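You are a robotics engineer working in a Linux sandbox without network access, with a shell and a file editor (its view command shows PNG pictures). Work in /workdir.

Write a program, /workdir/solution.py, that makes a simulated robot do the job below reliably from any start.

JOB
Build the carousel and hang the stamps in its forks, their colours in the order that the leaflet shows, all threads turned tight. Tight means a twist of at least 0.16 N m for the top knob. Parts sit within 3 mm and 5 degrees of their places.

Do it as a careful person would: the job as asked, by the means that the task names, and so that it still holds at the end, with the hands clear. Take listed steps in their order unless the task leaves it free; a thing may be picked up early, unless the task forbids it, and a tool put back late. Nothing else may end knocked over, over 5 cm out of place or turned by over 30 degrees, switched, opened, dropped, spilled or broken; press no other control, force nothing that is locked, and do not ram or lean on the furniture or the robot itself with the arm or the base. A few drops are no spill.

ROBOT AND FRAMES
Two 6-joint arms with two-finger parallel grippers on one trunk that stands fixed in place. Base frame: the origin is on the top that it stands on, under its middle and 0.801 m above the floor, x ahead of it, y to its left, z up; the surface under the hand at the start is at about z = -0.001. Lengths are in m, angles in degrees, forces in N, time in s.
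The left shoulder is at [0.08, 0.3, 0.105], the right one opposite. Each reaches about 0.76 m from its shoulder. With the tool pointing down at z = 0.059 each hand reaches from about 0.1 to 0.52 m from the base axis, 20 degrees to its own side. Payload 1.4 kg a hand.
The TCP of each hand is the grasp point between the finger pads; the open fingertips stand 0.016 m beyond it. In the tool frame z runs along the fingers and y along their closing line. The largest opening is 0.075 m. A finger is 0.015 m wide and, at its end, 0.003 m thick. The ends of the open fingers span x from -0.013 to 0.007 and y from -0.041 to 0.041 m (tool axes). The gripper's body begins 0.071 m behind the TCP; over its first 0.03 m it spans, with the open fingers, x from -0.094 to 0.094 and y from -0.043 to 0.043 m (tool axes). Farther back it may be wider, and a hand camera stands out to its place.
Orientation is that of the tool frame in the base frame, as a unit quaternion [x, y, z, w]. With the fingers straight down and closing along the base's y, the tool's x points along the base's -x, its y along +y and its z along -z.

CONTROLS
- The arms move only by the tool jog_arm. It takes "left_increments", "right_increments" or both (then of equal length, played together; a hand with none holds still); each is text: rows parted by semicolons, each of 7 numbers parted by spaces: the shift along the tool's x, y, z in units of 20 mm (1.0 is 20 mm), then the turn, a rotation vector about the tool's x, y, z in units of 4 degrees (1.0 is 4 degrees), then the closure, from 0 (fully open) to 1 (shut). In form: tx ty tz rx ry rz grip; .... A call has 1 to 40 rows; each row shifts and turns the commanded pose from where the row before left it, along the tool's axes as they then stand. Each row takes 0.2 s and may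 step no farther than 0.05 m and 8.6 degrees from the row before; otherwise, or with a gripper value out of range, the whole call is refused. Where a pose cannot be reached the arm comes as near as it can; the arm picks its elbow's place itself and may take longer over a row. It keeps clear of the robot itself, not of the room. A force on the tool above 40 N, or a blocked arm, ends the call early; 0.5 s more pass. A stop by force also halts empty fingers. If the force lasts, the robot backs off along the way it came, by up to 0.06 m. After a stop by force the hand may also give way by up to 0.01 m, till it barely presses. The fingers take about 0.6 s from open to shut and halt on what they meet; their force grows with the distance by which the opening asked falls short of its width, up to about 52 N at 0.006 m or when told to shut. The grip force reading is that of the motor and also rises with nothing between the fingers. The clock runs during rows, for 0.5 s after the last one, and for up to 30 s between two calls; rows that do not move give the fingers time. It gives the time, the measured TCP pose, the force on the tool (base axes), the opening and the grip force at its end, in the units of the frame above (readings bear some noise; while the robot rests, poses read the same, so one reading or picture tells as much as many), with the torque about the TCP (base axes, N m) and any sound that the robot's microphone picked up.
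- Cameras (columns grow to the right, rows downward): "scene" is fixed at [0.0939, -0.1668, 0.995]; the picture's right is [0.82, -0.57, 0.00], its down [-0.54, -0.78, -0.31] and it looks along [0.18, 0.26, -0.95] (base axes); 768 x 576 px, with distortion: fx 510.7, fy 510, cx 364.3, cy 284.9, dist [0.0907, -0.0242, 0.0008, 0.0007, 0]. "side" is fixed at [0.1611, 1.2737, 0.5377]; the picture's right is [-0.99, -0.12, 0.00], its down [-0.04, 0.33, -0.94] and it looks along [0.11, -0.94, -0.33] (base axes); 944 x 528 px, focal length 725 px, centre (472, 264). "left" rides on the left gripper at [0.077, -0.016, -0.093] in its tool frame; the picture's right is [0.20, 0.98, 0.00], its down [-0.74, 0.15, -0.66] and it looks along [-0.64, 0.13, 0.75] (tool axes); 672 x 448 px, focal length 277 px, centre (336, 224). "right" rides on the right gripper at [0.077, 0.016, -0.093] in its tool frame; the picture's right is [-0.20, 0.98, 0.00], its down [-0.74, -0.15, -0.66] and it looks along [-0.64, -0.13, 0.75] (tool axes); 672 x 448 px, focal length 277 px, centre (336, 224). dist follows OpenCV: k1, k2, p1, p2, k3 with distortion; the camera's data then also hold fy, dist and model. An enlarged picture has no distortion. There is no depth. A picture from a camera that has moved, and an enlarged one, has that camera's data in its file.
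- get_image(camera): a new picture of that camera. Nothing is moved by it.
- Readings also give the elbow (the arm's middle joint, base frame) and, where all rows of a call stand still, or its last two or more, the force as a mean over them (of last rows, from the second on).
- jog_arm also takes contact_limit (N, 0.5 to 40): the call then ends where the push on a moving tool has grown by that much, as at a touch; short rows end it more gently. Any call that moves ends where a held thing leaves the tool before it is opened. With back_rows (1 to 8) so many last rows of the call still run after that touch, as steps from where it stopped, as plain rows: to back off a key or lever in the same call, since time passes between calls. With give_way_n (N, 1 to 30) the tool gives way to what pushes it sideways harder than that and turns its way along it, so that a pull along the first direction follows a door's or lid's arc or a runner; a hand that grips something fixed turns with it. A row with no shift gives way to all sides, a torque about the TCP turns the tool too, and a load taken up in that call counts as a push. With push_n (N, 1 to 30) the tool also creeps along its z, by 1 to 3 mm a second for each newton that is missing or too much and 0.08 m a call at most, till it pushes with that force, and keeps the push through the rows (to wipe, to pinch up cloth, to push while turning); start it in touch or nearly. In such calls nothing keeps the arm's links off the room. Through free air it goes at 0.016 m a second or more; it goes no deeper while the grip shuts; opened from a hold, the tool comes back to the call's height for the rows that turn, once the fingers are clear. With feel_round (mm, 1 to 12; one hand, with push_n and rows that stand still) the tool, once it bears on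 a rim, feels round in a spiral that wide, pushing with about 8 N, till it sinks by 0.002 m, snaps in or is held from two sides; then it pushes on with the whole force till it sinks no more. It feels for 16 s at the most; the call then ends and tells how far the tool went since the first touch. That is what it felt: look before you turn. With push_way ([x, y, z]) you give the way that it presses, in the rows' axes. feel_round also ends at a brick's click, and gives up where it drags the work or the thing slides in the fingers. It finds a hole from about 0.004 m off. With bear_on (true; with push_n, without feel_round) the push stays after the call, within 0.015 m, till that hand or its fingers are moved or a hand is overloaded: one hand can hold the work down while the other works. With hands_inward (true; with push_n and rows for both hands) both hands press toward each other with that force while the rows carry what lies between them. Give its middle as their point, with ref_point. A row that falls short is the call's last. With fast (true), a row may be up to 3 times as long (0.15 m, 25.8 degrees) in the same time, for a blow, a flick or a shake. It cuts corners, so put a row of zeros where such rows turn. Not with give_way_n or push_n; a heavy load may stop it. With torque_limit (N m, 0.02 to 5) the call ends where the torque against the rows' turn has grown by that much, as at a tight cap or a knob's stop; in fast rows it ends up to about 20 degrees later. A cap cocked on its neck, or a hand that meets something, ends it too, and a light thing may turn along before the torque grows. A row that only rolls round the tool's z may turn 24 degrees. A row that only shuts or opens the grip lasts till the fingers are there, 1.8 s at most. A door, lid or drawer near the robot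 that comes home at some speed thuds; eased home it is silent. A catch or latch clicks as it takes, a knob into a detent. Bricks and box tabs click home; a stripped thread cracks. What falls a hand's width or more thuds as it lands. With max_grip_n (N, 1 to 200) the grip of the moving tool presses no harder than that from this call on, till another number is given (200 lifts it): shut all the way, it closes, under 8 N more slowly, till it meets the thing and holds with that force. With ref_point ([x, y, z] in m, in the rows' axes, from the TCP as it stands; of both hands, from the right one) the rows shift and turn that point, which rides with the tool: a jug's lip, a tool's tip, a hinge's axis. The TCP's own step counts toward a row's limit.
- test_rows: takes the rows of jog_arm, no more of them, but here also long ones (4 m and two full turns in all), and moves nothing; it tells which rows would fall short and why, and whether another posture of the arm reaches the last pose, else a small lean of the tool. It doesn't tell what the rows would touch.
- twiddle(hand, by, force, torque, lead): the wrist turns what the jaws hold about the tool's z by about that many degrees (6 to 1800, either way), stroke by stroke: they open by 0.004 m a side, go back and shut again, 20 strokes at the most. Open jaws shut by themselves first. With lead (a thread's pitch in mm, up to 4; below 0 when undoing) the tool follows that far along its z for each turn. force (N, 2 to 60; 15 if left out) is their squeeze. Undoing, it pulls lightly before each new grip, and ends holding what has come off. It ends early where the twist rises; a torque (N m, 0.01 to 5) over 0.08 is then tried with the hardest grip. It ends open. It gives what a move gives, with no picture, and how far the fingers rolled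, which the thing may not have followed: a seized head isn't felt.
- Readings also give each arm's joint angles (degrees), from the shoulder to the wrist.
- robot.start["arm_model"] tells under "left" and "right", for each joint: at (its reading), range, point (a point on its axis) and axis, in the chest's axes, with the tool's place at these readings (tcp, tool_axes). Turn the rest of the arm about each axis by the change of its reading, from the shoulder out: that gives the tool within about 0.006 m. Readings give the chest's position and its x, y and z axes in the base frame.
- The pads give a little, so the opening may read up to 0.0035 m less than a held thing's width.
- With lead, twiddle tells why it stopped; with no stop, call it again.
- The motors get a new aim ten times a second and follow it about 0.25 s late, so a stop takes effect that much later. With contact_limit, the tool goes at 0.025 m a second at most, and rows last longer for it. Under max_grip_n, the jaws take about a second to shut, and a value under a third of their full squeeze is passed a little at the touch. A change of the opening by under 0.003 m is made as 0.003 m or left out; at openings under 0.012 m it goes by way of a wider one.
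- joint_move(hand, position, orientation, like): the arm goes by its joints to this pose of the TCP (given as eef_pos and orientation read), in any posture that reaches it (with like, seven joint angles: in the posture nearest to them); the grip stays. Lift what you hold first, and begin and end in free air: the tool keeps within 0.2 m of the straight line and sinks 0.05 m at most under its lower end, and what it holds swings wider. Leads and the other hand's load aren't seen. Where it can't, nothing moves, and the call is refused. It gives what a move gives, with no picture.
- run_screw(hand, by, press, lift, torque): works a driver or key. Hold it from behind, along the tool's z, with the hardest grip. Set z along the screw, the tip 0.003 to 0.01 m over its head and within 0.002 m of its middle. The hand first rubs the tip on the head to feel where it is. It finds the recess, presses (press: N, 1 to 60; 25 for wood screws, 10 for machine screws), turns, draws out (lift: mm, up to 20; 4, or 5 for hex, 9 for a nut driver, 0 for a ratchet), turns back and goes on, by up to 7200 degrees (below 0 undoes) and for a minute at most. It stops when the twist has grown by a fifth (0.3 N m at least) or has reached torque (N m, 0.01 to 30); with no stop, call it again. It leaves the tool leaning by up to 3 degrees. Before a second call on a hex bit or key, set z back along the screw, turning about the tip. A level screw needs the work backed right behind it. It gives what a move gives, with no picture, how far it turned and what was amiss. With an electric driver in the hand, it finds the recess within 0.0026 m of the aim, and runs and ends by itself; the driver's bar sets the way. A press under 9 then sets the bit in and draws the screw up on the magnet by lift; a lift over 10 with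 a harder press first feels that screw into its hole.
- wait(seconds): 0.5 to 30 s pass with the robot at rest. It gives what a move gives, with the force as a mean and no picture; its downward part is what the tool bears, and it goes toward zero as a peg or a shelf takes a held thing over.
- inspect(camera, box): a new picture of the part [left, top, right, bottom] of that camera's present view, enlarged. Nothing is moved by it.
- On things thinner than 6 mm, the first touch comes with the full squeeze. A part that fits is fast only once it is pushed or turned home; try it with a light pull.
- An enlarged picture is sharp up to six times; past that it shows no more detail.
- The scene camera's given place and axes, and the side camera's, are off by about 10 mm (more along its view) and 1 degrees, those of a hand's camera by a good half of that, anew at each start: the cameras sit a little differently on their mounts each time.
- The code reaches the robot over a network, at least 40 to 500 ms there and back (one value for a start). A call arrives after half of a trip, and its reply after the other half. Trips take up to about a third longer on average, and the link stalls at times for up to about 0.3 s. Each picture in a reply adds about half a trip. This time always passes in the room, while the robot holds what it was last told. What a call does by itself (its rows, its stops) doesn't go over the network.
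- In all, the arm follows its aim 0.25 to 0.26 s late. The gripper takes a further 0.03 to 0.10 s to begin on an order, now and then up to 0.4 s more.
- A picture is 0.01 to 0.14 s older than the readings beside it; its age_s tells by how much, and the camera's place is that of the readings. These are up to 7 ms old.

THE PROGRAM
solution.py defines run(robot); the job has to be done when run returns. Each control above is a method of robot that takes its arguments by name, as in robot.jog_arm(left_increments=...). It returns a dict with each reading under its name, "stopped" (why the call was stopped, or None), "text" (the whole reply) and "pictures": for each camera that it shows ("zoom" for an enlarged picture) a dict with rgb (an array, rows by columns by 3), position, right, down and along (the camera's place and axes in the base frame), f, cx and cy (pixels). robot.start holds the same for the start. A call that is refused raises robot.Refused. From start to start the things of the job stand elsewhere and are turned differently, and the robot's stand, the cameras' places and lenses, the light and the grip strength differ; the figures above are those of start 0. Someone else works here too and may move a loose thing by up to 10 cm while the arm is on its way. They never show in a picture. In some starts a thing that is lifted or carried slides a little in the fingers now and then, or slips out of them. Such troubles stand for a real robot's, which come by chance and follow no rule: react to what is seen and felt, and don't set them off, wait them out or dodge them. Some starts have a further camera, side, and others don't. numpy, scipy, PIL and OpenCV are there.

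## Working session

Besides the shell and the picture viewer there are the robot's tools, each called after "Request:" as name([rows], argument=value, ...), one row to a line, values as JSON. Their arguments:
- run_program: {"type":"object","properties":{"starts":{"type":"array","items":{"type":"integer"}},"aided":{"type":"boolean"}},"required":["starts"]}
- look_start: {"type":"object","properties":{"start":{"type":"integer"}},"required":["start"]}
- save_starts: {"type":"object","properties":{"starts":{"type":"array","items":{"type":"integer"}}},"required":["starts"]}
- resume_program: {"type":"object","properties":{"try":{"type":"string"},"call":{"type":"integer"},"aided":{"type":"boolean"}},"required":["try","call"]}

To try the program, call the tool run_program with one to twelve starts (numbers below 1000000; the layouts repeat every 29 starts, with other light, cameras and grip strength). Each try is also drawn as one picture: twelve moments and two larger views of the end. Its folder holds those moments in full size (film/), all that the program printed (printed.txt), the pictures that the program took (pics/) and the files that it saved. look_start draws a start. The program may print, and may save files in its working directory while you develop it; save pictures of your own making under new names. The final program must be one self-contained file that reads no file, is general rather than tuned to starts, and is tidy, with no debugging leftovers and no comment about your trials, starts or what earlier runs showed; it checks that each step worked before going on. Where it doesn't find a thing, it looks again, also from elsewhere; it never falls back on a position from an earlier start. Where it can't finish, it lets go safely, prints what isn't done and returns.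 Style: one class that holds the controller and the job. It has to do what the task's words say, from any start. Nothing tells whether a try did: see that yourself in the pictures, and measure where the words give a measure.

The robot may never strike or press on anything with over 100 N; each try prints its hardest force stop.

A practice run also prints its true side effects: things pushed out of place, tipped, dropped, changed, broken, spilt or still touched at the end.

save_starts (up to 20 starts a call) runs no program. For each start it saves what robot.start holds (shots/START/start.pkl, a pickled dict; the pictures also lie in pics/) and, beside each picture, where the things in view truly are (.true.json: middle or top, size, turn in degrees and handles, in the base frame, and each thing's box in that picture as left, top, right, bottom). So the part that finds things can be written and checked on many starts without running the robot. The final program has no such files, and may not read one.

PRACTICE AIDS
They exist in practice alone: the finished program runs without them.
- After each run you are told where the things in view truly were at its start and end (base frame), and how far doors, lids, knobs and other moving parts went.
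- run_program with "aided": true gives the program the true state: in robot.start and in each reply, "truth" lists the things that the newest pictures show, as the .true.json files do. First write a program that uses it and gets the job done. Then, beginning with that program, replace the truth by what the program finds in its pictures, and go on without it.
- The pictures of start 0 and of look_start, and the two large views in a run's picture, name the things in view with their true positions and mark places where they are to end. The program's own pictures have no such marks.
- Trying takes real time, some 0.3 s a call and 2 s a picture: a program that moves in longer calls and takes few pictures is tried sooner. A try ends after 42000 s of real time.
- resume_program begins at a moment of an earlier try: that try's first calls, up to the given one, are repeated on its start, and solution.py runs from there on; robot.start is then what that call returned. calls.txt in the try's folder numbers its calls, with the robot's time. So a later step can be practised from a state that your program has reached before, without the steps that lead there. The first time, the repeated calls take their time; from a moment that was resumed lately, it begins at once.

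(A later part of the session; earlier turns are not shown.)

```bash
/workdir/dev/L | head -230
```

```text
runs/017_start0
[115 t160 c3] PICK tube left cost 3.4 pick -60/57 place -38/57 [206. -74. 64.] [373. 100. 23.] 0
[118 t175 c3] see tube [0.8] [0.7 -3.3 2.9 -0.4 0.3 0.4]
[120 t178 c4] see tube [0.77] [-0.8 -0.3 -0.5 0. -0.1 0.1]
[126 t185 c4] see tube [0.71] [1.3 -0.2 0.2 -0.1 -1.1 0.]
[131 t196 c4] rod [-2.3 0.2 223.4] lean 1.0 [0.82, 0.67, 0.79, 0.67]
[134 t198 c5] rod [-0.2 0. 211.5] lean 0.5 [0.84, 0.75, 0.77, 0.71]
[137 t201 c5] rod [0. -0.5 198.2] lean 0.3 [0.74, 0.84, 0.68, 0.81]
[142 t212 c5] rod [-0.5 -0.2 19.8] lean 0.1 [0.64, 0.71, 0.64, 0.88]
[143 t214 c6] PICK large wheel left cost 3.7 pick -60/42 place -23/42 [333. -79. 25.] [375. 99. 122.] 0
[146 t223 c6] see large wheel [0.78] [0.2 -3.7 3.7 -0.5 0.1 -0.1]
[148 t226 c6] see large wheel [0.82] [0.4 0.4 -0.5 -0. 0. 0.1]
[154 t233 c7] see large wheel [0.73] [0.5 -0.3 0.7 -0.1 -0.1 -0.1]
[160 t245 c7] rod [-1. 0.6 223.4] lean 0.9 [0.74, 0.81, 0.71, 0.64]
[166 t250 c8] rod [-1.1 0.7 211.9] lean 0.1 [0.78, 0.86, 0.74, 0.68]
[172 t255 c8] rod [1.2 -0.8 212.1] lean 0.1 [0.78, 0.89, 0.73, 0.69]
[176 t258 c9] rod [-0.6 0.4 211.4] lean 0.1 [0.78, 0.89, 0.73, 0.69]
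[179 t261 c9] rod [-0.4 0.9 199.5] lean 0.2 [0.76, 0.9, 0.74, 0.84]
[180 t265 c9] STOPPED stopped in row 9 (left hand): the force on the tool changed by as much as was asked; the commanded pose now li
[185 t273 c10] rod [0.4 0.3 89.1] lean 0.4 [0.74, 0.72, 0.5, 0.76, 0.74, 0.73]
[186 t275 c12] PICK black stamp left cost 1.3 pick 0/28 place -52/28 [357. 249. 68.] [338. 159. 45.] 0
[189 t284 c12] see black stamp [0.78] [0.5 -1.4 3.5 -0.1 -0.3 0.1]
[193 t288 c12] see black stamp [0.78] [1.2 -0.5 0.4 -0.1 0.1 -0.3]
[198 t294 c12] see black stamp [0.77] [1.3 0.4 -0.2 -0.5 0.4 0.2]
[201 t298 c12] fork [34.7 -20.8 9.9] [0.4 -0.1 -11.6] [0.72, 0.76]
[205 t303 c13] fork [25.1 1.6 9.] [0.5 -0. -1.] [0.72, 0.72]
[208 t307 c13] fork [2.9 -1. 8.9] [0.1 -0.7 0.2] [0.71, 0.66]
[213 t313 c14] fork [0.3 0.5 -1.] [0.4 0.1 0.2] [0.71, 0.7]
[214 t315 c15] PICK red stamp left cost 1.6 pick -20/28 place -0/28 [369. 321. 69.] [305. 83. 43.] 0
[216 t318 c15] see red stamp [0.7] [0.8 -2.5 2.7 -0.2 -0.2 0.1]
[218 t320 c15] see red stamp [0.77] [1.5 -0.2 -0.2 0. 0.2 -0.3]
[222 t326 c15] see red stamp [0.79] [0.4 0.6 0.1 -0.3 0.3 -0.]
[225 t333 c16] fork [35.1 -2. 11.9] [-0.6 -0.1 0.1] [0.77, 0.66]
[227 t334 c16] fork [24.8 0. 9.3] [-0.3 -0.2 0.4] [0.74, 0.69]
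[230 t338 c16] fork [1. 0.7 9.4] [-0.1 -0.1 0.1] [0.75, 0.71]
[236 t346 c17] fork [-1.3 -0.2 -0.2] [-0.1 -0.4 0.2] [0.66, 0.58]
[237 t348 c18] PICK orange stamp left cost 2.2 pick 10/28 place -25/28 [436. 371. 69.] [351. 28. 44.] 0
[239 t352 c18] see orange stamp [0.69] [0.5 -2. 4.1 -0.1 -0.3 1.1]
[241 t355 c18] see orange stamp [0.67] [-0.1 -0.7 0.6 0.2 -0.7 -0.4]
[246 t361 c18] see orange stamp [0.7] [0.5 0.7 0.4 1.1 -0.2 0.5]
[249 t369 c21] fork [34.1 1.7 7.3] [-5.1 -0.3 0.8] [0.7, 0.72]
[254 t374 c21] fork [26. 0.9 8.8] [-2.6 -0.7 -0.2] [0.72, 0.76]
[257 t378 c22] fork [-0. -1.9 11.3] [-0. 0. 1.] [0.72, 0.75]
[265 t387 c22] fork [-0.8 2.8 -1.8] [-1.8 -0.1 -1.3] [0.64, 0.73]
[266 t389 c22] PICK orange stamp right cost 2.3 pick 60/28 place 61/27 [352. 24. 107.] [351. 27. 43.] 0
[269 t400 c22] see orange stamp [0.75] [-2.8 4. 2.7 0.3 -1.7 1.2]
[271 t401 c23] see orange stamp [0.8] [-0.2 1.5 0.1 0.4 -0.2 -0.]
[278 t408 c23] see orange stamp [0.78] [-0.3 -0.9 -0.5 0.4 0.5 0.9]
[280 t409 c23] fork [-0.3 -0.3 1.8] [-0.5 2.1 0.5] [0.78, 0.7]
[287 t417 c24] fork [-1.5 0.1 0.3] [-0.6 -0.7 0.7] [0.7, 0.73]
[288 t419 c24] PICK blue stamp left cost 2.9 pick 10/28 place -89/28 [320. 347. 67.] [400. 166. 45.] 0
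[291 t428 c24] see blue stamp [0.71] [0.8 -2. 3.4 -0.1 0. 0.2]
[293 t431 c25] see blue stamp [0.73] [0.5 -0.3 1.1 0.1 0.1 0.1]
[300 t438 c25] see blue stamp [0.7] [0.5 0. 0.4 -0.3 0.2 -0.1]
[303 t445 c26] fork [39.3 -1.2 8.4] [1.7 1.7 0.8] [0.75, 0.72]
[306 t448 c26] fork [25.8 -0.7 9.] [3. 0.4 0.] [0.72, 0.68]
[310 t454 c27] fork [1.5 -0.3 10.] [2.3 1. -1.3] [0.73, 0.67]
[316 t461 c27] fork [-1.5 0.2 -0.5] [0.5 0.1 -0.1] [0.71, 0.68]
[317 t463 c28] PICK black stamp left cost 6.4 pick -50/28 place -20/26 [325. 153. 107.] [307. 120. 44.] 30
[319 t466 c28] see black stamp [0.74] [-1. -0.3 0.6 0.2 -0.3 0.3]
[321 t468 c28] see black stamp [0.76] [-0.3 -0.2 0.3 -0.2 0. -0.2]
[326 t473 c29] see black stamp [0.76] [0.3 0.3 -0.3 0. -0.8 1.]
[328 t476 c29] fork [1.7 1.8 3.] [-1.4 1.9 3.9] [0.75, 0.6]
[336 t485 c29] fork [-2.1 0.9 -0.] [0.3 -1. -0.3] [0.65, 0.63]
[337 t487 c30] PICK green stamp left cost 4.2 pick 80/28 place -49/28 [353. 484. 69.] [432. 139. 43.] 0
[339 t492 c30] see green stamp [0.73] [-0.8 -0.1 3. 0.4 0.3 0.7]
[341 t494 c30] see green stamp [0.77] [0.2 0.7 0.4 -0.1 0.1 -0.1]
[346 t500 c30] see green stamp [0.74] [-0.7 1.3 -0.4 -0.8 -1. -0.1]
[349 t507 c31] fork [37.1 -2.6 5.6] [1.9 2.7 -0.5] [0.66, 0.77]
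[354 t512 c31] fork [24.9 3.3 9.3] [-0.2 1.6 -0.3] [0.68, 0.78]
[358 t517 c32] fork [1.3 -0.3 7.4] [3.2 2. -0.2] [0.69, 0.77]
[364 t524 c32] fork [-0.6 -3.4 -1.2] [1.6 2.1 -1.8] [0.68, 0.6]
[365 t525 c32] PICK green stamp left cost 5.7 pick -50/28 place -48/28 [430. 142. 111.] [431. 142. 43.] 0
[367 t527 c33] see green stamp [0.7] [0.1 -0.3 -0.8 -0.1 -0.1 0.2]
[369 t528 c33] see green stamp [0.7] [-0.1 0. 0.3 -0.2 -0.3 -0.1]
[374 t533 c33] see green stamp [0.72] [-0.2 -0.4 0.1 -1.2 -1. -0.6]
[376 t534 c33] fork [2.1 -0.1 3.1] [-0.1 2.1 1.5] [0.66, 0.73]
[384 t543 c34] fork [-0.3 -0.6 0.2] [1.1 1. 0.5] [0.69, 0.7]
[385 t545 c35] PICK blue stamp left cost 7.7 pick -80/28 place -20/27 [368. 169. 108.] [310. 124. 43.] 60
[387 t547 c35] see blue stamp [0.68] [0.7 1.2 0.9 -0.1 0.3 -1.2]
[389 t549 c35] see blue stamp [0.68] [0.3 0.2 0.2 -0. 0.1 -0.1]
[394 t554 c35] see blue stamp [0.66] [0.1 -0.6 0.7 -0.4 -0.1 -0.5]
[396 t559 c35] fork [-2.2 0.9 1.9] [0.2 -1.2 0.9] [0.66, 0.67]
[403 t567 c36] fork [1.1 0.7 0.4] [0.3 -0.7 -0.1] [0.67, 0.65]
[404 t569 c36] PICK yellow stamp left cost 3.1 pick 80/28 place -58/28 [395. 459. 68.] [435. 133. 43.] 0
[406 t573 c36] see yellow stamp [0.68] [-0.7 -1.6 3.8 0.2 0.2 0.3]
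[408 t575 c36] see yellow stamp [0.72] [0.7 0.2 0.6 -0. 0.3 -0.9]
[412 t580 c36] see yellow stamp [0.75] [-0.7 1. 1.4 0.9 0.2 0.8]
[415 t588 c37] fork [35. -1.3 7.1] [2.3 0.2 0.6] [0.6, 0.78]
[419 t591 c37] fork [23.4 3.1 9.4] [-3.5 -0.5 0.8] [0.59, 0.77]
[425 t598 c38] fork [2.6 1.5 8.1] [1.7 0.4 -1.3] [0.6, 0.77]
[432 t607 c38] fork [0.2 -1.4 0.5] [0.5 0. 1.3] [0.63, 0.73]
[433 t609 c38] PICK tube left cost 0.6 pick -70/57 place -28/57 [229. -212. 64.] [375. 95. 108.] 0
[435 t614 c39] see tube [0.63] [0.4 -2.8 4.2 -0.1 0.3 0.]
[437 t617 c39] see tube [0.62] [0.1 -0.8 0. -0.2 -0. 0.]
[442 t623 c39] see tube [0.7] [0.1 0.3 -0.2 -0.1 -0.4 0.]
[447 t633 c39] rod [4.8 -5.1 223.9] lean 0.3 [0.81, 0.65, 0.82, 0.68]
[453 t639 c40] rod [-0.9 0.7 211.2] lean 0.2 [0.85, 0.8, 0.79, 0.73]
[457 t641 c40] rod [-0.1 -0. 212.6] lean 0.5 [0.87, 0.77, 0.81, 0.73]
[460 t644 c40] rod [-0.1 -0. 198.4] lean 0.3 [0.86, 0.84, 0.82, 0.83]
[465 t654 c41] rod [-1. 0.1 108.] lean 0.5 [0.68, 0.6, 0.79, 0.61]
[466 t656 c41] PICK small wheel right cost 1.5 pick 20/42 place 41/42 [335. -244. 24.] [375. 95. 176.] 0
[469 t663 c41] see small wheel [0.75] [1. 0.8 2.6 -0.1 -0.2 0.2]
[471 t666 c41] see small wheel [0.76] [1.1 0. -0. 0. 0. -0.1]
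[478 t674 c41] see small wheel [0.61] [2.5 -0.1 0.9 -0.3 -0.2 2.7]
[483 t686 c42] rod [-0.6 -1.8 223.7] lean 1.2 [0.75, 0.7, 0.64, 0.68, 0.5, 0.65]
[489 t692 c43] rod [0.7 0.4 214.7] lean 0.6 [0.75, 0.76, 0.66, 0.64, 0.5, 0.67]
[492 t694 c43] rod [0.5 -0.5 210.8] lean 0.1 [0.75, 0.69, 0.71, 0.63, 0.49, 0.67]
[495 t697 c44] rod [-0.4 -0.4 197.1] lean 0.3 [0.76, 0.58, 0.73, 0.66, 0.48, 0.58]
[500 t703 c45] rod [0.1 0.1 176.6] lean 0.2 [0.71, 0.6, 0.93, 0.72, 0.52, 0.71]
[501 t706 c45] PICK knob left cost 1.2 pick -20/40 place -28/40 [220. 133. 21.] [374. 97. 203.] 0
[504 t714 c45] see knob [0.83] [1.1 -2.2 2.5 0. 0.3 0.2]
[506 t716 c45] see knob [0.79] [-0.4 -0.3 0.7 -0.2 -0.1 0.2]
[512 t723 c45] see knob [0.71] [2.9 -0.5 -0.5 -0.6 2.6 -0.]
[518 t735 c46] rod [-1.1 1. 230.5] lean 2.7 [0.75, 0.73, 0.73, 0.86, 0.59, 0.75]
[522 t739 c47] rod [-0.5 0.4 211.5] lean 0.4 [0.79, 0.65, 0.73, 0.84, 0.52, 0.71]
[525 t743 c48] rod [-0.1 0.1 202.] lean 0.2 [0.78, 0.47, 0.73, 0.81, 0.35, 0.74]
[530 t749 c49] rod [-0.3 0.2 201.5] lean 0.1 [0.72, 0.44, 0.73, 0.79, 0.37, 0.75]
[541 t771 c49] stroke left 46 120 [0.09] left 7.7 [0.77, 0.64] [-0.5 0.7 -0.9]
[549 t786 c50] stroke left 46 120 [0.1] left 7.6 [0.74, 0.71] [0.4 -0.1 -0.3]
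[557 t800 c50] stroke left 46 120 [0.04] left 7.1 [0.75, 0.72] [-0. -0.4 0.2]
[565 t815 c51] stroke left 46 120 [0.08] left 6.9 [0.76, 0.7] [0.6 0.4 -0.1]
[573 t830 c51] stroke left 46 120 [0.16] left 6.4 [0.79, 0.7] [-0.5 -0.3 0.]
[581 t844 c52] stroke left 46 120 [0.07] left 5.9 [0.76, 0.72] [0. -0.2 0.]
[589 t858 c52] stroke left 46 120 [0.12] left 5.5 [0.74, 0.7] [0.2 0.5 -0.2]
[597 t872 c53] stroke left 46 120 [0.11] left 5.1 [0.74, 0.71] [-0.2 -0.2 0.1]
[605 t886 c53] stroke left 46 120 [0.07] left 4.6 [0.76, 0.72] [-0.1 -0.2 0.1]
[613 t901 c54] stroke left 46 120 [0.13] left 4.1 [0.74, 0.72] [-0. -0. -0.2]
[621 t915 c54] stroke left 46 120 [0.02] left 3.8 [0.75, 0.72] [0.1 0.1 0.1]
[629 t930 c55] stroke left 46 120 [0.12] left 3.3 [0.75, 0.73] [0.1 0. 0.3]
[637 t944 c55] stroke left 46 120 [0.09] left 2.9 [0.76, 0.72] [-0.2 -0.3 -0.2]
[645 t959 c56] stroke left 46 120 [0.08] left 2.6 [0.75, 0.72] [0.1 0.3 0.1]
[653 t974 c56] stroke left 46 120 [0.07] left 2.1 [0.76, 0.71] [-0.1 -0.2 -0.1]
[661 t988 c57] stroke left 46 120 [0.11] left 1.7 [0.74, 0.71] [-0. 0. -0.]
[673 t1006 c57] stroke left 46 120 [0.11, 0.11, 0.11, 0.07] left 1.3 [0.72, 0.72] [0.3 -0.3 0.]
[685 t1025 c58] stroke left 46 120 [0.05, 0.12, 0.07, 0.31] left 0.8 [0.79, 0.71] [-0.4 0.2 -0.2]
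[699 t1043 c58] stroke left 46 18 [0.32, 0.35, 0.25, 0.23, 0.69, 0.52] left 0.4 [0.8, 0.71] [0.6 0.5 0.2]
[702 t1048 c59] PICK white stamp left cost 1.6 pick 20/38 place -1/38 [383. 394. 68.] [334. 88. 129.] 0
[704 t1053 c59] see white stamp [0.75] [-0.3 -1.6 4.5 0.6 -0.8 -0.3]
[706 t1056 c59] see white stamp [0.74] [-0. 0.7 0.2 0.3 -0.3 -0.]
[711 t1062 c59] see white stamp [0.71] [1.2 0.5 0.4 -0.6 -0.3 0.]
[714 t1068 c60] fork [35.6 15. 10.1] [0. -0.5 7.1] [0.8, 0.61]
[718 t1072 c61] fork [23.9 -0.1 7.8] [-0.3 -1.4 0.5] [0.77, 0.66]
[721 t1077 c61] fork [2. -0.6 9.8] [0.1 -0.3 -0.1] [0.76, 0.7]
[726 t1083 c61] fork [2.2 -0.3 1.5] [-0.1 0.4 1.] [0.74, 0.7]
[727 t1085 c61] PICK white stamp left cost 2.1 pick 0/38 place -1/37 [330. 99. 195.] [337. 99. 128.] 0
[729 t1086 c62] see white stamp [0.75] [-0.5 -0.2 -0.1 -0. -0.5 -0.9]
[731 t1088 c62] see white stamp [0.75] [-0.1 0.2 0.4 -0. -0.2 1.1]
[736 t1092 c62] see white stamp [0.77] [0.8 0.6 -0.5 -0.3 -0.3 -0.6]
[738 t1094 c62] fork [-0.9 -0.2 3.] [0.4 0.2 0.1] [0.76, 0.63]
[743 t1100 c63] fork [1. -0.5 1.1] [0.2 0.8 -0.3] [0.76, 0.7]
[744 t1102 c63] PICK pink stamp left cost 2.2 pick -20/38 place -70/38 [424. 324. 70.] [373. 142. 129.] 0
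[746 t1106 c63] see pink stamp [0.69] [0.9 -0.9 2.3 -0.3 -0.5 -0.2]
[748 t1108 c63] see pink stamp [0.7] [2.3 0.7 -1.4 -0.3 0.4 0.]
[752 t1114 c63] see pink stamp [0.76] [0.2 -0.1 1.5 -1.6 0.7 -0.3]
[755 t1118 c64] fork [36.4 -0.2 8.8] [0. 0.1 1.] [0.71, 0.63]
[760 t1123 c64] fork [24.9 1. 8.4] [0.6 0.1 0.] [0.67, 0.54]
[763 t1127 c65] fork [1.7 0.3 8.6] [-0.1 -0. -0.2] [0.69, 0.57]
[768 t1133 c65] fork [1.8 -0.3 0.5] [-0.4 0.7 -3.2] [0.7, 0.59]
[769 t1135 c66] PICK purple stamp left cost 3.9 pick -10/38 place -82/38 [312. 403. 69.] [383. 61. 129.] 0
[771 t1138 c66] see purple stamp [0.76] [1.3 -0.9 2.8 -0.3 -0.4 -0.8]
[773 t1141 c66] see purple stamp [0.77] [1.5 -0.5 -0.4 -0. 0.3 -0.3]
[777 t1146 c66] see purple stamp [0.74] [-0.3 0.2 0.4 0.6 -0.3 0.]
[780 t1159 c70] fork [31.9 0.5 8.] [-0.5 0.1 0.9] [0.68, 0.75]
[785 t1164 c71] fork [24.5 0.3 7.6] [0.6 8.3 2.1] [0.57, 0.72]
[788 t1168 c71] fork unseen [0.0, 0.72]
Looking again: the purple stamp is not seen at the small wheel.
[804 t1183 c73] find teal stamp True (array([424.62, 235.87, 34.79]), 0)
[808 t1205 c78] fork unseen [0.0, 0.72]
Looking again: the purple stamp is not seen at the small wheel.
[822 t1217 c79] find teal stamp True (array([424.57, 235.78, 34.99]), 0)
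[826 t1238 c84] fork [28.4 1. 8.8] [-1.9 -4.5 1.3] [0.7, 0.74]
[829 t1241 c84] fork [27.1 -1.1 8.9] [1.9 6.4 -1.3] [0.59, 0.72]
[834 t1247 c85] fork [3.5 0.3 10.4] [-0.9 -0.6 0.8] [0.59, 0.66]
[842 t1257 c85] fork [0.4 -0.2 1.3] [-0.4 0.1 1.8] [0.7, 0.62]
[843 t1259 c86] PICK teal stamp left cost 6.5 pick 0/38 place -82/38 [420. 236. 67.] [418. 106. 129.] 0
[846 t1264 c86] see teal stamp [0.74] [1.3 -1.1 3.7 -0.3 0.2 -0.3]
[849 t1268 c86] see teal stamp [0.74] [1.5 -1.6 0.4 -0.2 0.4 -0.2]
[854 t1274 c86] see teal stamp [0.74] [-0.8 0.2 1. 0. -0.7 0.1]
[855 t1275 c86] PICK white stamp right cost 7.1 pick 20/38 place 50/37 [331. 97. 196.] [344. 78. 129.] 30
[858 t1286 c86] see white stamp [0.71] [-1.8 2.1 0.7 1.2 -0.4 -8.5]
[861 t1288 c87] see white stamp [0.73] [-1.3 1.7 1. 0.3 -0.2 -0.3]
[866 t1293 c87] see white stamp [0.69] [2.4 0.2 -0.4 -0.5 -0.3 0.3]
[868 t1296 c87] fork [2.7 1.9 4.3] [-0.2 1.7 -0.3] [0.71, 0.55]
[876 t1306 c88] fork [0.2 0.9 0.9] [-0.1 0.5 -0.2] [0.74, 0.57]
[877 t1308 c88] PICK purple stamp right cost 10.2 pick 90/48 place 28/48 [395. 61. 196.] [355. 68. 130.] -60
[879 t1311 c88] see purple stamp [0.71] [0.7 0.8 -2.4 0.1 -0.2 -0.3]
[882 t1313 c89] see purple stamp [0.76] [0.6 -0.8 1. -0.1 -0.3 -0.2]
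[888 t1319 c89] see purple stamp [0.75] [0.4 1.2 0.7 -0.1 0.2 2.8]
[890 t1324 c89] fork [-0. -0.3 7.8] [0.6 0.6 -2.4] [0.65, 0.64]
[896 t1332 c90] fork [1.2 -1.4 0.5] [-0.1 -0.4 2.9] [0.66, 0.5]
[897 t1334 c90] PICK purple stamp right cost 9.4 pick 80/38 place 17/38 [354. 63. 197.] [336. 104. 131.] -60
[899 t1336 c90] see purple stamp [0.67] [-0.3 -0.5 -1.6 -0.1 -0.1 -0.2]
[901 t1338 c90] see purple stamp [0.68] [-0.2 0. 1.3 -0.1 -0. 0.5]
[907 t1344 c91] see purple stamp [0.68] [-0.3 -0.4 0.7 1.5 -0. 1.1]
[909 t1349 c91] fork [-0.4 -0.8 5.5] [-0.4 1.2 6.1] [0.61, 0.68]
Looking again: the right arm cannot reach.
[929 t1368 c93] find purple stamp False False
[943 t1378 c94] find purple stamp False False
[944 t1384 c94] PICK white stamp right cost 21.3 pick 90/48 place 60/48 [376. 138. 196.] [398. 137. 130.] -30
[947 t1394 c96] see white stamp [0.91] [0.7 1.5 -0.8 0.2 0.1 -1.5]
[949 t1396 c96] see white stamp [0.0] [0. 0. 0. 0. 0. 0.]
Looking again: the white stamp is not where it was.
[965 t1408 c98] find white stamp False False
[966 t1408 c99] find purple stamp False False
[982 t1419 c101] find white stamp False False
[983 t1419 c101] find purple stamp False False
Looking again: the small wheel cannot be turned.
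[999 t1433 c104] find white stamp False False
[1000 t1433 c104] find purple stamp False False
[1014 t1444 c106] find white stamp False False
[1015 t1444 c106] find purple stamp False False
Looking again: the small wheel cannot be turned.
[1031 t1456 c108] find white stamp False False
[1032 t1456 c109] find purple stamp False False
[1047 t1468 c111] find white stamp False False
[1048 t1468 c111] find purple stamp False False
Looking again: the small wheel cannot be turned.
[1064 t1481 c113] find white stamp False False
[1065 t1481 c114] find purple stamp False False
[1080 t1492 c116] find white stamp False False
[1081 t1492 c117] find purple stamp False False
Looking again: the small wheel cannot be turned.
[1097 t1505 c119] find white stamp False False
[1098 t1505 c119] find purple stamp False False
[1114 t1516 c122] find white stamp False False
[1115 t1516 c122] find purple stamp False False
Looking again: the small wheel cannot be turned.
[1131 t1530 c125] find white stamp False False
[1132 t1530 c125] find purple stamp False False
```

```bash
cd /workdir && ls && wc -l src/*.py && cat src/00_head.py
```

```text
__pycache__
dev
pics
runs
shots
solution.py
src
start0
  253 src/00_head.py
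  151 src/10_shapes.py
  153 src/20_vision.py
  240 src/22_search.py
  128 src/25_calib.py
  250 src/30_motion.py
  220 src/40_sense.py
  390 src/50_handle.py
   93 src/60_job.py
 1878 total
"""Build the stamp carousel and hang the stamps in the order that the leaflet shows.

The program calibrates its cameras and arms against each other, finds the parts
with the scene camera, reads the leaflet and then takes the leaflet's steps in
order. Every grasp and every fit is guided and checked by matching the parts'
outlines in the pictures of the two hand cameras.

Lengths are in metres and angles in degrees; the shapes are drawn in millimetres.
A pose is a 4 x 4 matrix in the base frame.
"""
from collections import Counter
from contextlib import contextmanager
from functools import lru_cache, partial
from itertools import combinations, product
from types import SimpleNamespace as Record

import cv2
import numpy as np
from numpy.linalg import inv, norm
from scipy.optimize import linear_sum_assignment
from scipy.sparse.csgraph import dijkstra
from scipy.spatial import ConvexHull, cKDTree
from scipy.spatial.distance import cdist
from scipy.spatial.transform import Rotation

MM = 0.001
X, Y, UP = np.eye(3)

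# The robot.
SIDE = {"left": 1, "right": -1}
OTHER = {"left": "right", "right": "left"}
JOINT_RANGE = np.array([[-148, 148], [-88, 118], [28, 175], [-88, 88], [2, 178], [-118, 118]])
UPPER_ARM, FOREARM, FOREARM_BEND, WRIST = 0.264, 0.2523, 13.76, 0.0741
TOOL_SIDE, TOOL_LENGTH = 0.044, 0.1663
STIFFNESS = np.array([5, 5, 5, 0.24, 0.24, 0.24])  # N m for each degree
FULL_OPENING, SPREAD, RELEASE = 0.075, 0.016, 0.009
FINGERTIPS = np.array([0.002, 0, 0.012])
SCENE_DOUBT = [0.012] * 3 + [1] * 3
HAND_DOUBT = [0.006] * 3 + [0.6] * 3 + [1, 1, 1, 3, 3, 3] + [0.004] * 3 + [0.3] * 3
JOINT_PLAY = [0.07, 0.07, 0.07, 0.12, 0.12, 0.2]
VIEW_DOUBT = [0.0015] * 3 + [0.25] * 3
PARKING = (125, 80)
MARGIN, FINGER_LEEWAY = 0.015, 0.004
WAYPOINTS = ((0.2, 0.2, 25), (0.24, 0.3, 48), (0.3, 0.34, 62))

# The kit.
BOARD, PEGS = 0.008, 0.026
BOSS, ROD_TOP = 0.022, 0.207
TUBE, HUB, PLATE = 0.068, 0.018, 0.0026
UNDER_HEAD = 0.0484
PITCH, TIGHT = 0.00125, 0.16
PARTS = [("large wheel", "bottle green"), ("small wheel", "bottle green"), ("tube", "steel"),
         ("tube", "steel"), ("knob", "black")]
STACK = {"tube": TUBE, "large wheel": HUB, "small wheel": HUB, "knob": 0}
STEPS = (["tube", "large wheel"] + ["large stamp"] * 6 + ["tube", "small wheel", "knob"]
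         + ["small stamp"] * 4)
FORKS = {"large wheel": 6, "small wheel": 4}
FORK_RADIUS = {"large wheel": 0.072, "small wheel": 0.041}
STAMP_PAINTS = {"red": (165, 56, 48), "orange": (205, 112, 48), "yellow": (208, 172, 56),
                "green": (70, 122, 72), "blue": (60, 90, 142), "black": (48, 45, 43),
                "white": (212, 204, 198), "purple": (100, 72, 124), "teal": (62, 130, 130),
                "pink": (210, 142, 152)}
PAINTS = {**STAMP_PAINTS, "bottle green": (45, 62, 48), "steel": (140, 138, 138),
          "bore": (40, 33, 26)}
GREYS = ("black", "white", "steel")
WOOD, PAPER = (180, 150, 112), (215, 212, 196)

# For each kind of thing: the turn after which it looks the same, the height and radius of the
# spot by which it is first noticed, and the ways in which it lies when it has fallen over.
KINDS = {
    "foot": Record(period=0, spot=0.012, radius=0.05, sure=0.6, falls=[]),
    "tube": Record(period=0, spot=0.065, radius=0.008, sure=0.55, falls=[(X, 90)]),
    "knob": Record(period=0, spot=0.022, radius=0.015, sure=0.62, falls=[(X, 71), (X, 90), (X, 180)]),
    "large wheel": Record(period=60, spot=0.009, radius=0.045, sure=0.55, falls=[(X, 180)]),
    "small wheel": Record(period=90, spot=0.009, radius=0.045, sure=0.55, falls=[(X, 180)]),
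    "large stamp": Record(period=180, spot=0.057, radius=0.012, sure=0.5, falls=[(X, 88), (Y, 100)]),
    "small stamp": Record(period=180, spot=0.057, radius=0.012, sure=0.5, falls=[(X, 88), (Y, 92.5)]),
}

# How each kind is held: the height on it and its width there, the place of that point in the
# tool's frame, and the tool's tilts, the best first.
GRIPS = {
    "tube": Record(height=0.057, width=0.018, point=(0, 0, 0.004), tilts=(57, 50, 42)),
    "knob": Record(height=0.023, width=0.0296, point=(-0.001, 0, 0.004), tilts=(40, 32)),
    "large wheel": Record(height=0.0145, width=0.024, point=(0.001, 0, 0.007), tilts=(42, 35, 28)),
    "small wheel": Record(height=0.0145, width=0.024, point=(0.001, 0, 0.007), tilts=(35, 42, 28)),
    "large stamp": Record(height=0.0595, width=0.024, point=(0, 0, 0.008), tilts=(28, 38, 16, 48)),
    "small stamp": Record(height=0.0595, width=0.024, point=(0, 0, 0.008), tilts=(38, 28, 48, 16)),
}

LYING_TILTS = (-12, -20, -3, 10, 25)
RAISED = 0.009
PATIENCE = 16

# The pictures.
FAINT_EDGE, EDGE_DOUBT = 0.025, 0.00015
DIRECTIONS = 12
SEEN = 0.42
MATCH_DOUBT = [0.0001] * 3 + [0.1] * 3
PLAY_ON_ROD = [0.0002] * 3 + [1, 1, 100]
RESTING = [0.006] * 3 + [0.7, 0.7, 6]


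# ---------------------------------------------------------------------- poses

def unit(v):
    v = np.asarray(v, float)
    return v / np.maximum(norm(v, axis=-1, keepdims=True), 1e-12)


def wrap(angle, period=360):
    return (angle + period / 2) % period - period / 2


def bearing(v):
    return np.degrees(np.arctan2(v[1], v[0]))


def heading(angle):
    return np.array([np.cos(np.radians(angle)), np.sin(np.radians(angle)), 0])


def shift(v):
    pose = np.eye(4)
    pose[:3, 3] = v
    return pose


def turn(axis, angle, about=(0, 0, 0)):
    """A turn about an axis through a point."""
    pose = np.eye(4)
    pose[:3, :3] = cv2.Rodrigues(unit(axis) * np.radians(angle))[0]
    pose[:3, 3] = about - pose[:3, :3] @ about
    return pose


def apply(pose, points):
    return np.asarray(points) @ pose[:3, :3].T + pose[:3, 3]


def nudge(pose, step):
    """The pose shifted by step[:3] and turned on the spot by the rotation vector step[3:]."""
    return shift(step[:3]) @ turn(step[3:], norm(step[3:]), pose[:3, 3]) @ pose


def offset(pose, goal):
    """The step by which nudge takes the pose to the goal."""
    spin = Rotation.from_matrix(goal[:3, :3] @ pose[:3, :3].T).as_rotvec(degrees=True)
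    return np.r_[goal[:3, 3] - pose[:3, 3], spin]


def leverage(arm):
    """The matrix that turns a small step of a body into that of a point so far from it."""
    matrix = np.eye(6)
    matrix[:3, 3:] = np.radians(np.cross(np.eye(3), arm)).T
    return matrix


def lean(pose):
    return np.degrees(np.arccos(np.clip(pose[2, 2], -1, 1)))


def upright(pose):
    """The pose turned by the shortest way till its z points up."""
    return turn(np.cross(pose[:3, 2], UP), lean(pose), pose[:3, 3]) @ pose


def tool_pose(point, facing, tilt, roll=0):
    """The tool at a point, facing a bearing, its fingers raised by tilt from straight down."""
    return shift(point) @ turn(UP, facing) @ turn(Y, 180 - tilt) @ turn(UP, roll)


def withdrawn(tool, back, up):
    """The tool, or each of an array of tools, moved level against the way it faces, and up."""
    moved = tool.copy()
    moved[..., :3, 3] += back * unit(np.cross(UP, tool[..., :3, 1])) + up * UP
    return moved


def picking_path(tool):
    """The tool's poses for a grasp: hovering over all that stands, before the thing and at it."""
    before = tool @ shift(-0.024 * UP)
    return [shift(np.clip(0.14 - before[2, 3], 0.01, 0.06) * UP) @ before, before, tool]


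# ----------------------------------------------------------------- kinematics

def arm_base(hand):
    return np.array([0.06, 0.3 * SIDE[hand], 0.105])


def arm_frames(hand, joints):
    """The frame at each joint, with the tool's pose last, and the joints' axes."""
    side, pose, frames, axes = SIDE[hand], shift(arm_base(hand)), [], []
    links = [(-side * UP, 0.02 * X), (Y, UPPER_ARM * UP),
             (Y, apply(turn(Y, -FOREARM_BEND), FOREARM * UP)), (Y, WRIST * UP),
             (-side * X, 0 * X), (-side * UP, TOOL_SIDE * X + TOOL_LENGTH * UP)]
    for (axis, link), angle in zip(links, joints - np.array([0, 0, 0, 0, 90, 0])):
        pose = pose @ turn(axis, angle)
        frames.append(pose)
        axes.append(pose[:3, :3] @ axis)
        pose = pose @ shift(link)
    return np.array(frames + [pose]), np.array(axes)


def arm_joints(hand, pose):
    """The six joint angles that bring the tool to a pose, or to each of an array of poses."""
    side = SIDE[hand]
    wrist = (shift(-arm_base(hand)) @ pose @ (-TOOL_SIDE, 0, -TOOL_LENGTH, 1)).T
    swing = np.arctan2(wrist[1], wrist[0])
    x, y, up = np.swapaxes(pose.T[:3, :3], 0, 1)
    out, left = x * np.cos(swing) + y * np.sin(swing), y * np.cos(swing) - x * np.sin(swing)
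    pitch, yaw = np.arctan2(out[2], -up[2]), np.arcsin(np.clip(left[2], -1, 1))
    reach = np.hypot(wrist[0], wrist[1]) - 0.02 - WRIST * np.sin(pitch)
    height = wrist[2] + WRIST * np.cos(pitch)
    fold = (reach ** 2 + height ** 2 - UPPER_ARM ** 2 - FOREARM ** 2) / (2 * UPPER_ARM * FOREARM)
    bend = np.arccos(np.clip(fold, -1, 1))
    shoulder = np.arctan2(reach, height) - np.arctan2(FOREARM * np.sin(bend),
                                                      UPPER_ARM + FOREARM * np.cos(bend))
    elbow = bend + np.radians(FOREARM_BEND)
    back = -out * np.cos(pitch) - up * np.sin(pitch)
    return wrap(np.degrees([-side * swing, shoulder, elbow, np.pi - pitch - shoulder - elbow,
                            np.pi / 2 + side * yaw, side * np.arctan2(back[1], back[0])])).T


def joint_margin(joints):
    return np.minimum(joints - JOINT_RANGE[:, 0], JOINT_RANGE[:, 1] - joints).min(-1)


def strain(joints, leeway=0):
    """How awkward a posture is; without bound where it is out of the joints' range."""
    margin = joint_margin(joints) + leeway
    terms = [np.maximum(joints[..., 1] - 15, 0) / 25, (joints[..., 4] - 90) / 60, joints[..., 5] / 100,
             np.maximum(14 - margin, 0) / 6]
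    return np.where(margin > 5, np.square(terms).sum(0), np.inf)


def posture(hand, outward, reach, height, tilt):
    """The joints with the arm swung outward by an angle and the tool so far out, up and tilted."""
    way = outward * SIDE[hand]
    place = arm_base(hand) * (1, 1, 0) + reach * heading(way) + height * UP
    return arm_joints(hand, tool_pose(place, way, tilt))


def pressing(hand, joints, force):
    """The aim at which the soft joints stay in a posture and press straight down with a force."""
    frames, axes = arm_frames(hand, joints)
    return joints - force * np.cross(axes, frames[-1, :3, 3] - frames[:6, :3, 3])[:, 2] / STIFFNESS


def travel(start, end):
    """About how far the hand moves from one posture to another."""
    return norm(np.radians(end - start) * (0.35, 0.4, 0.35, 0.25, 0.17, 0.12))
```

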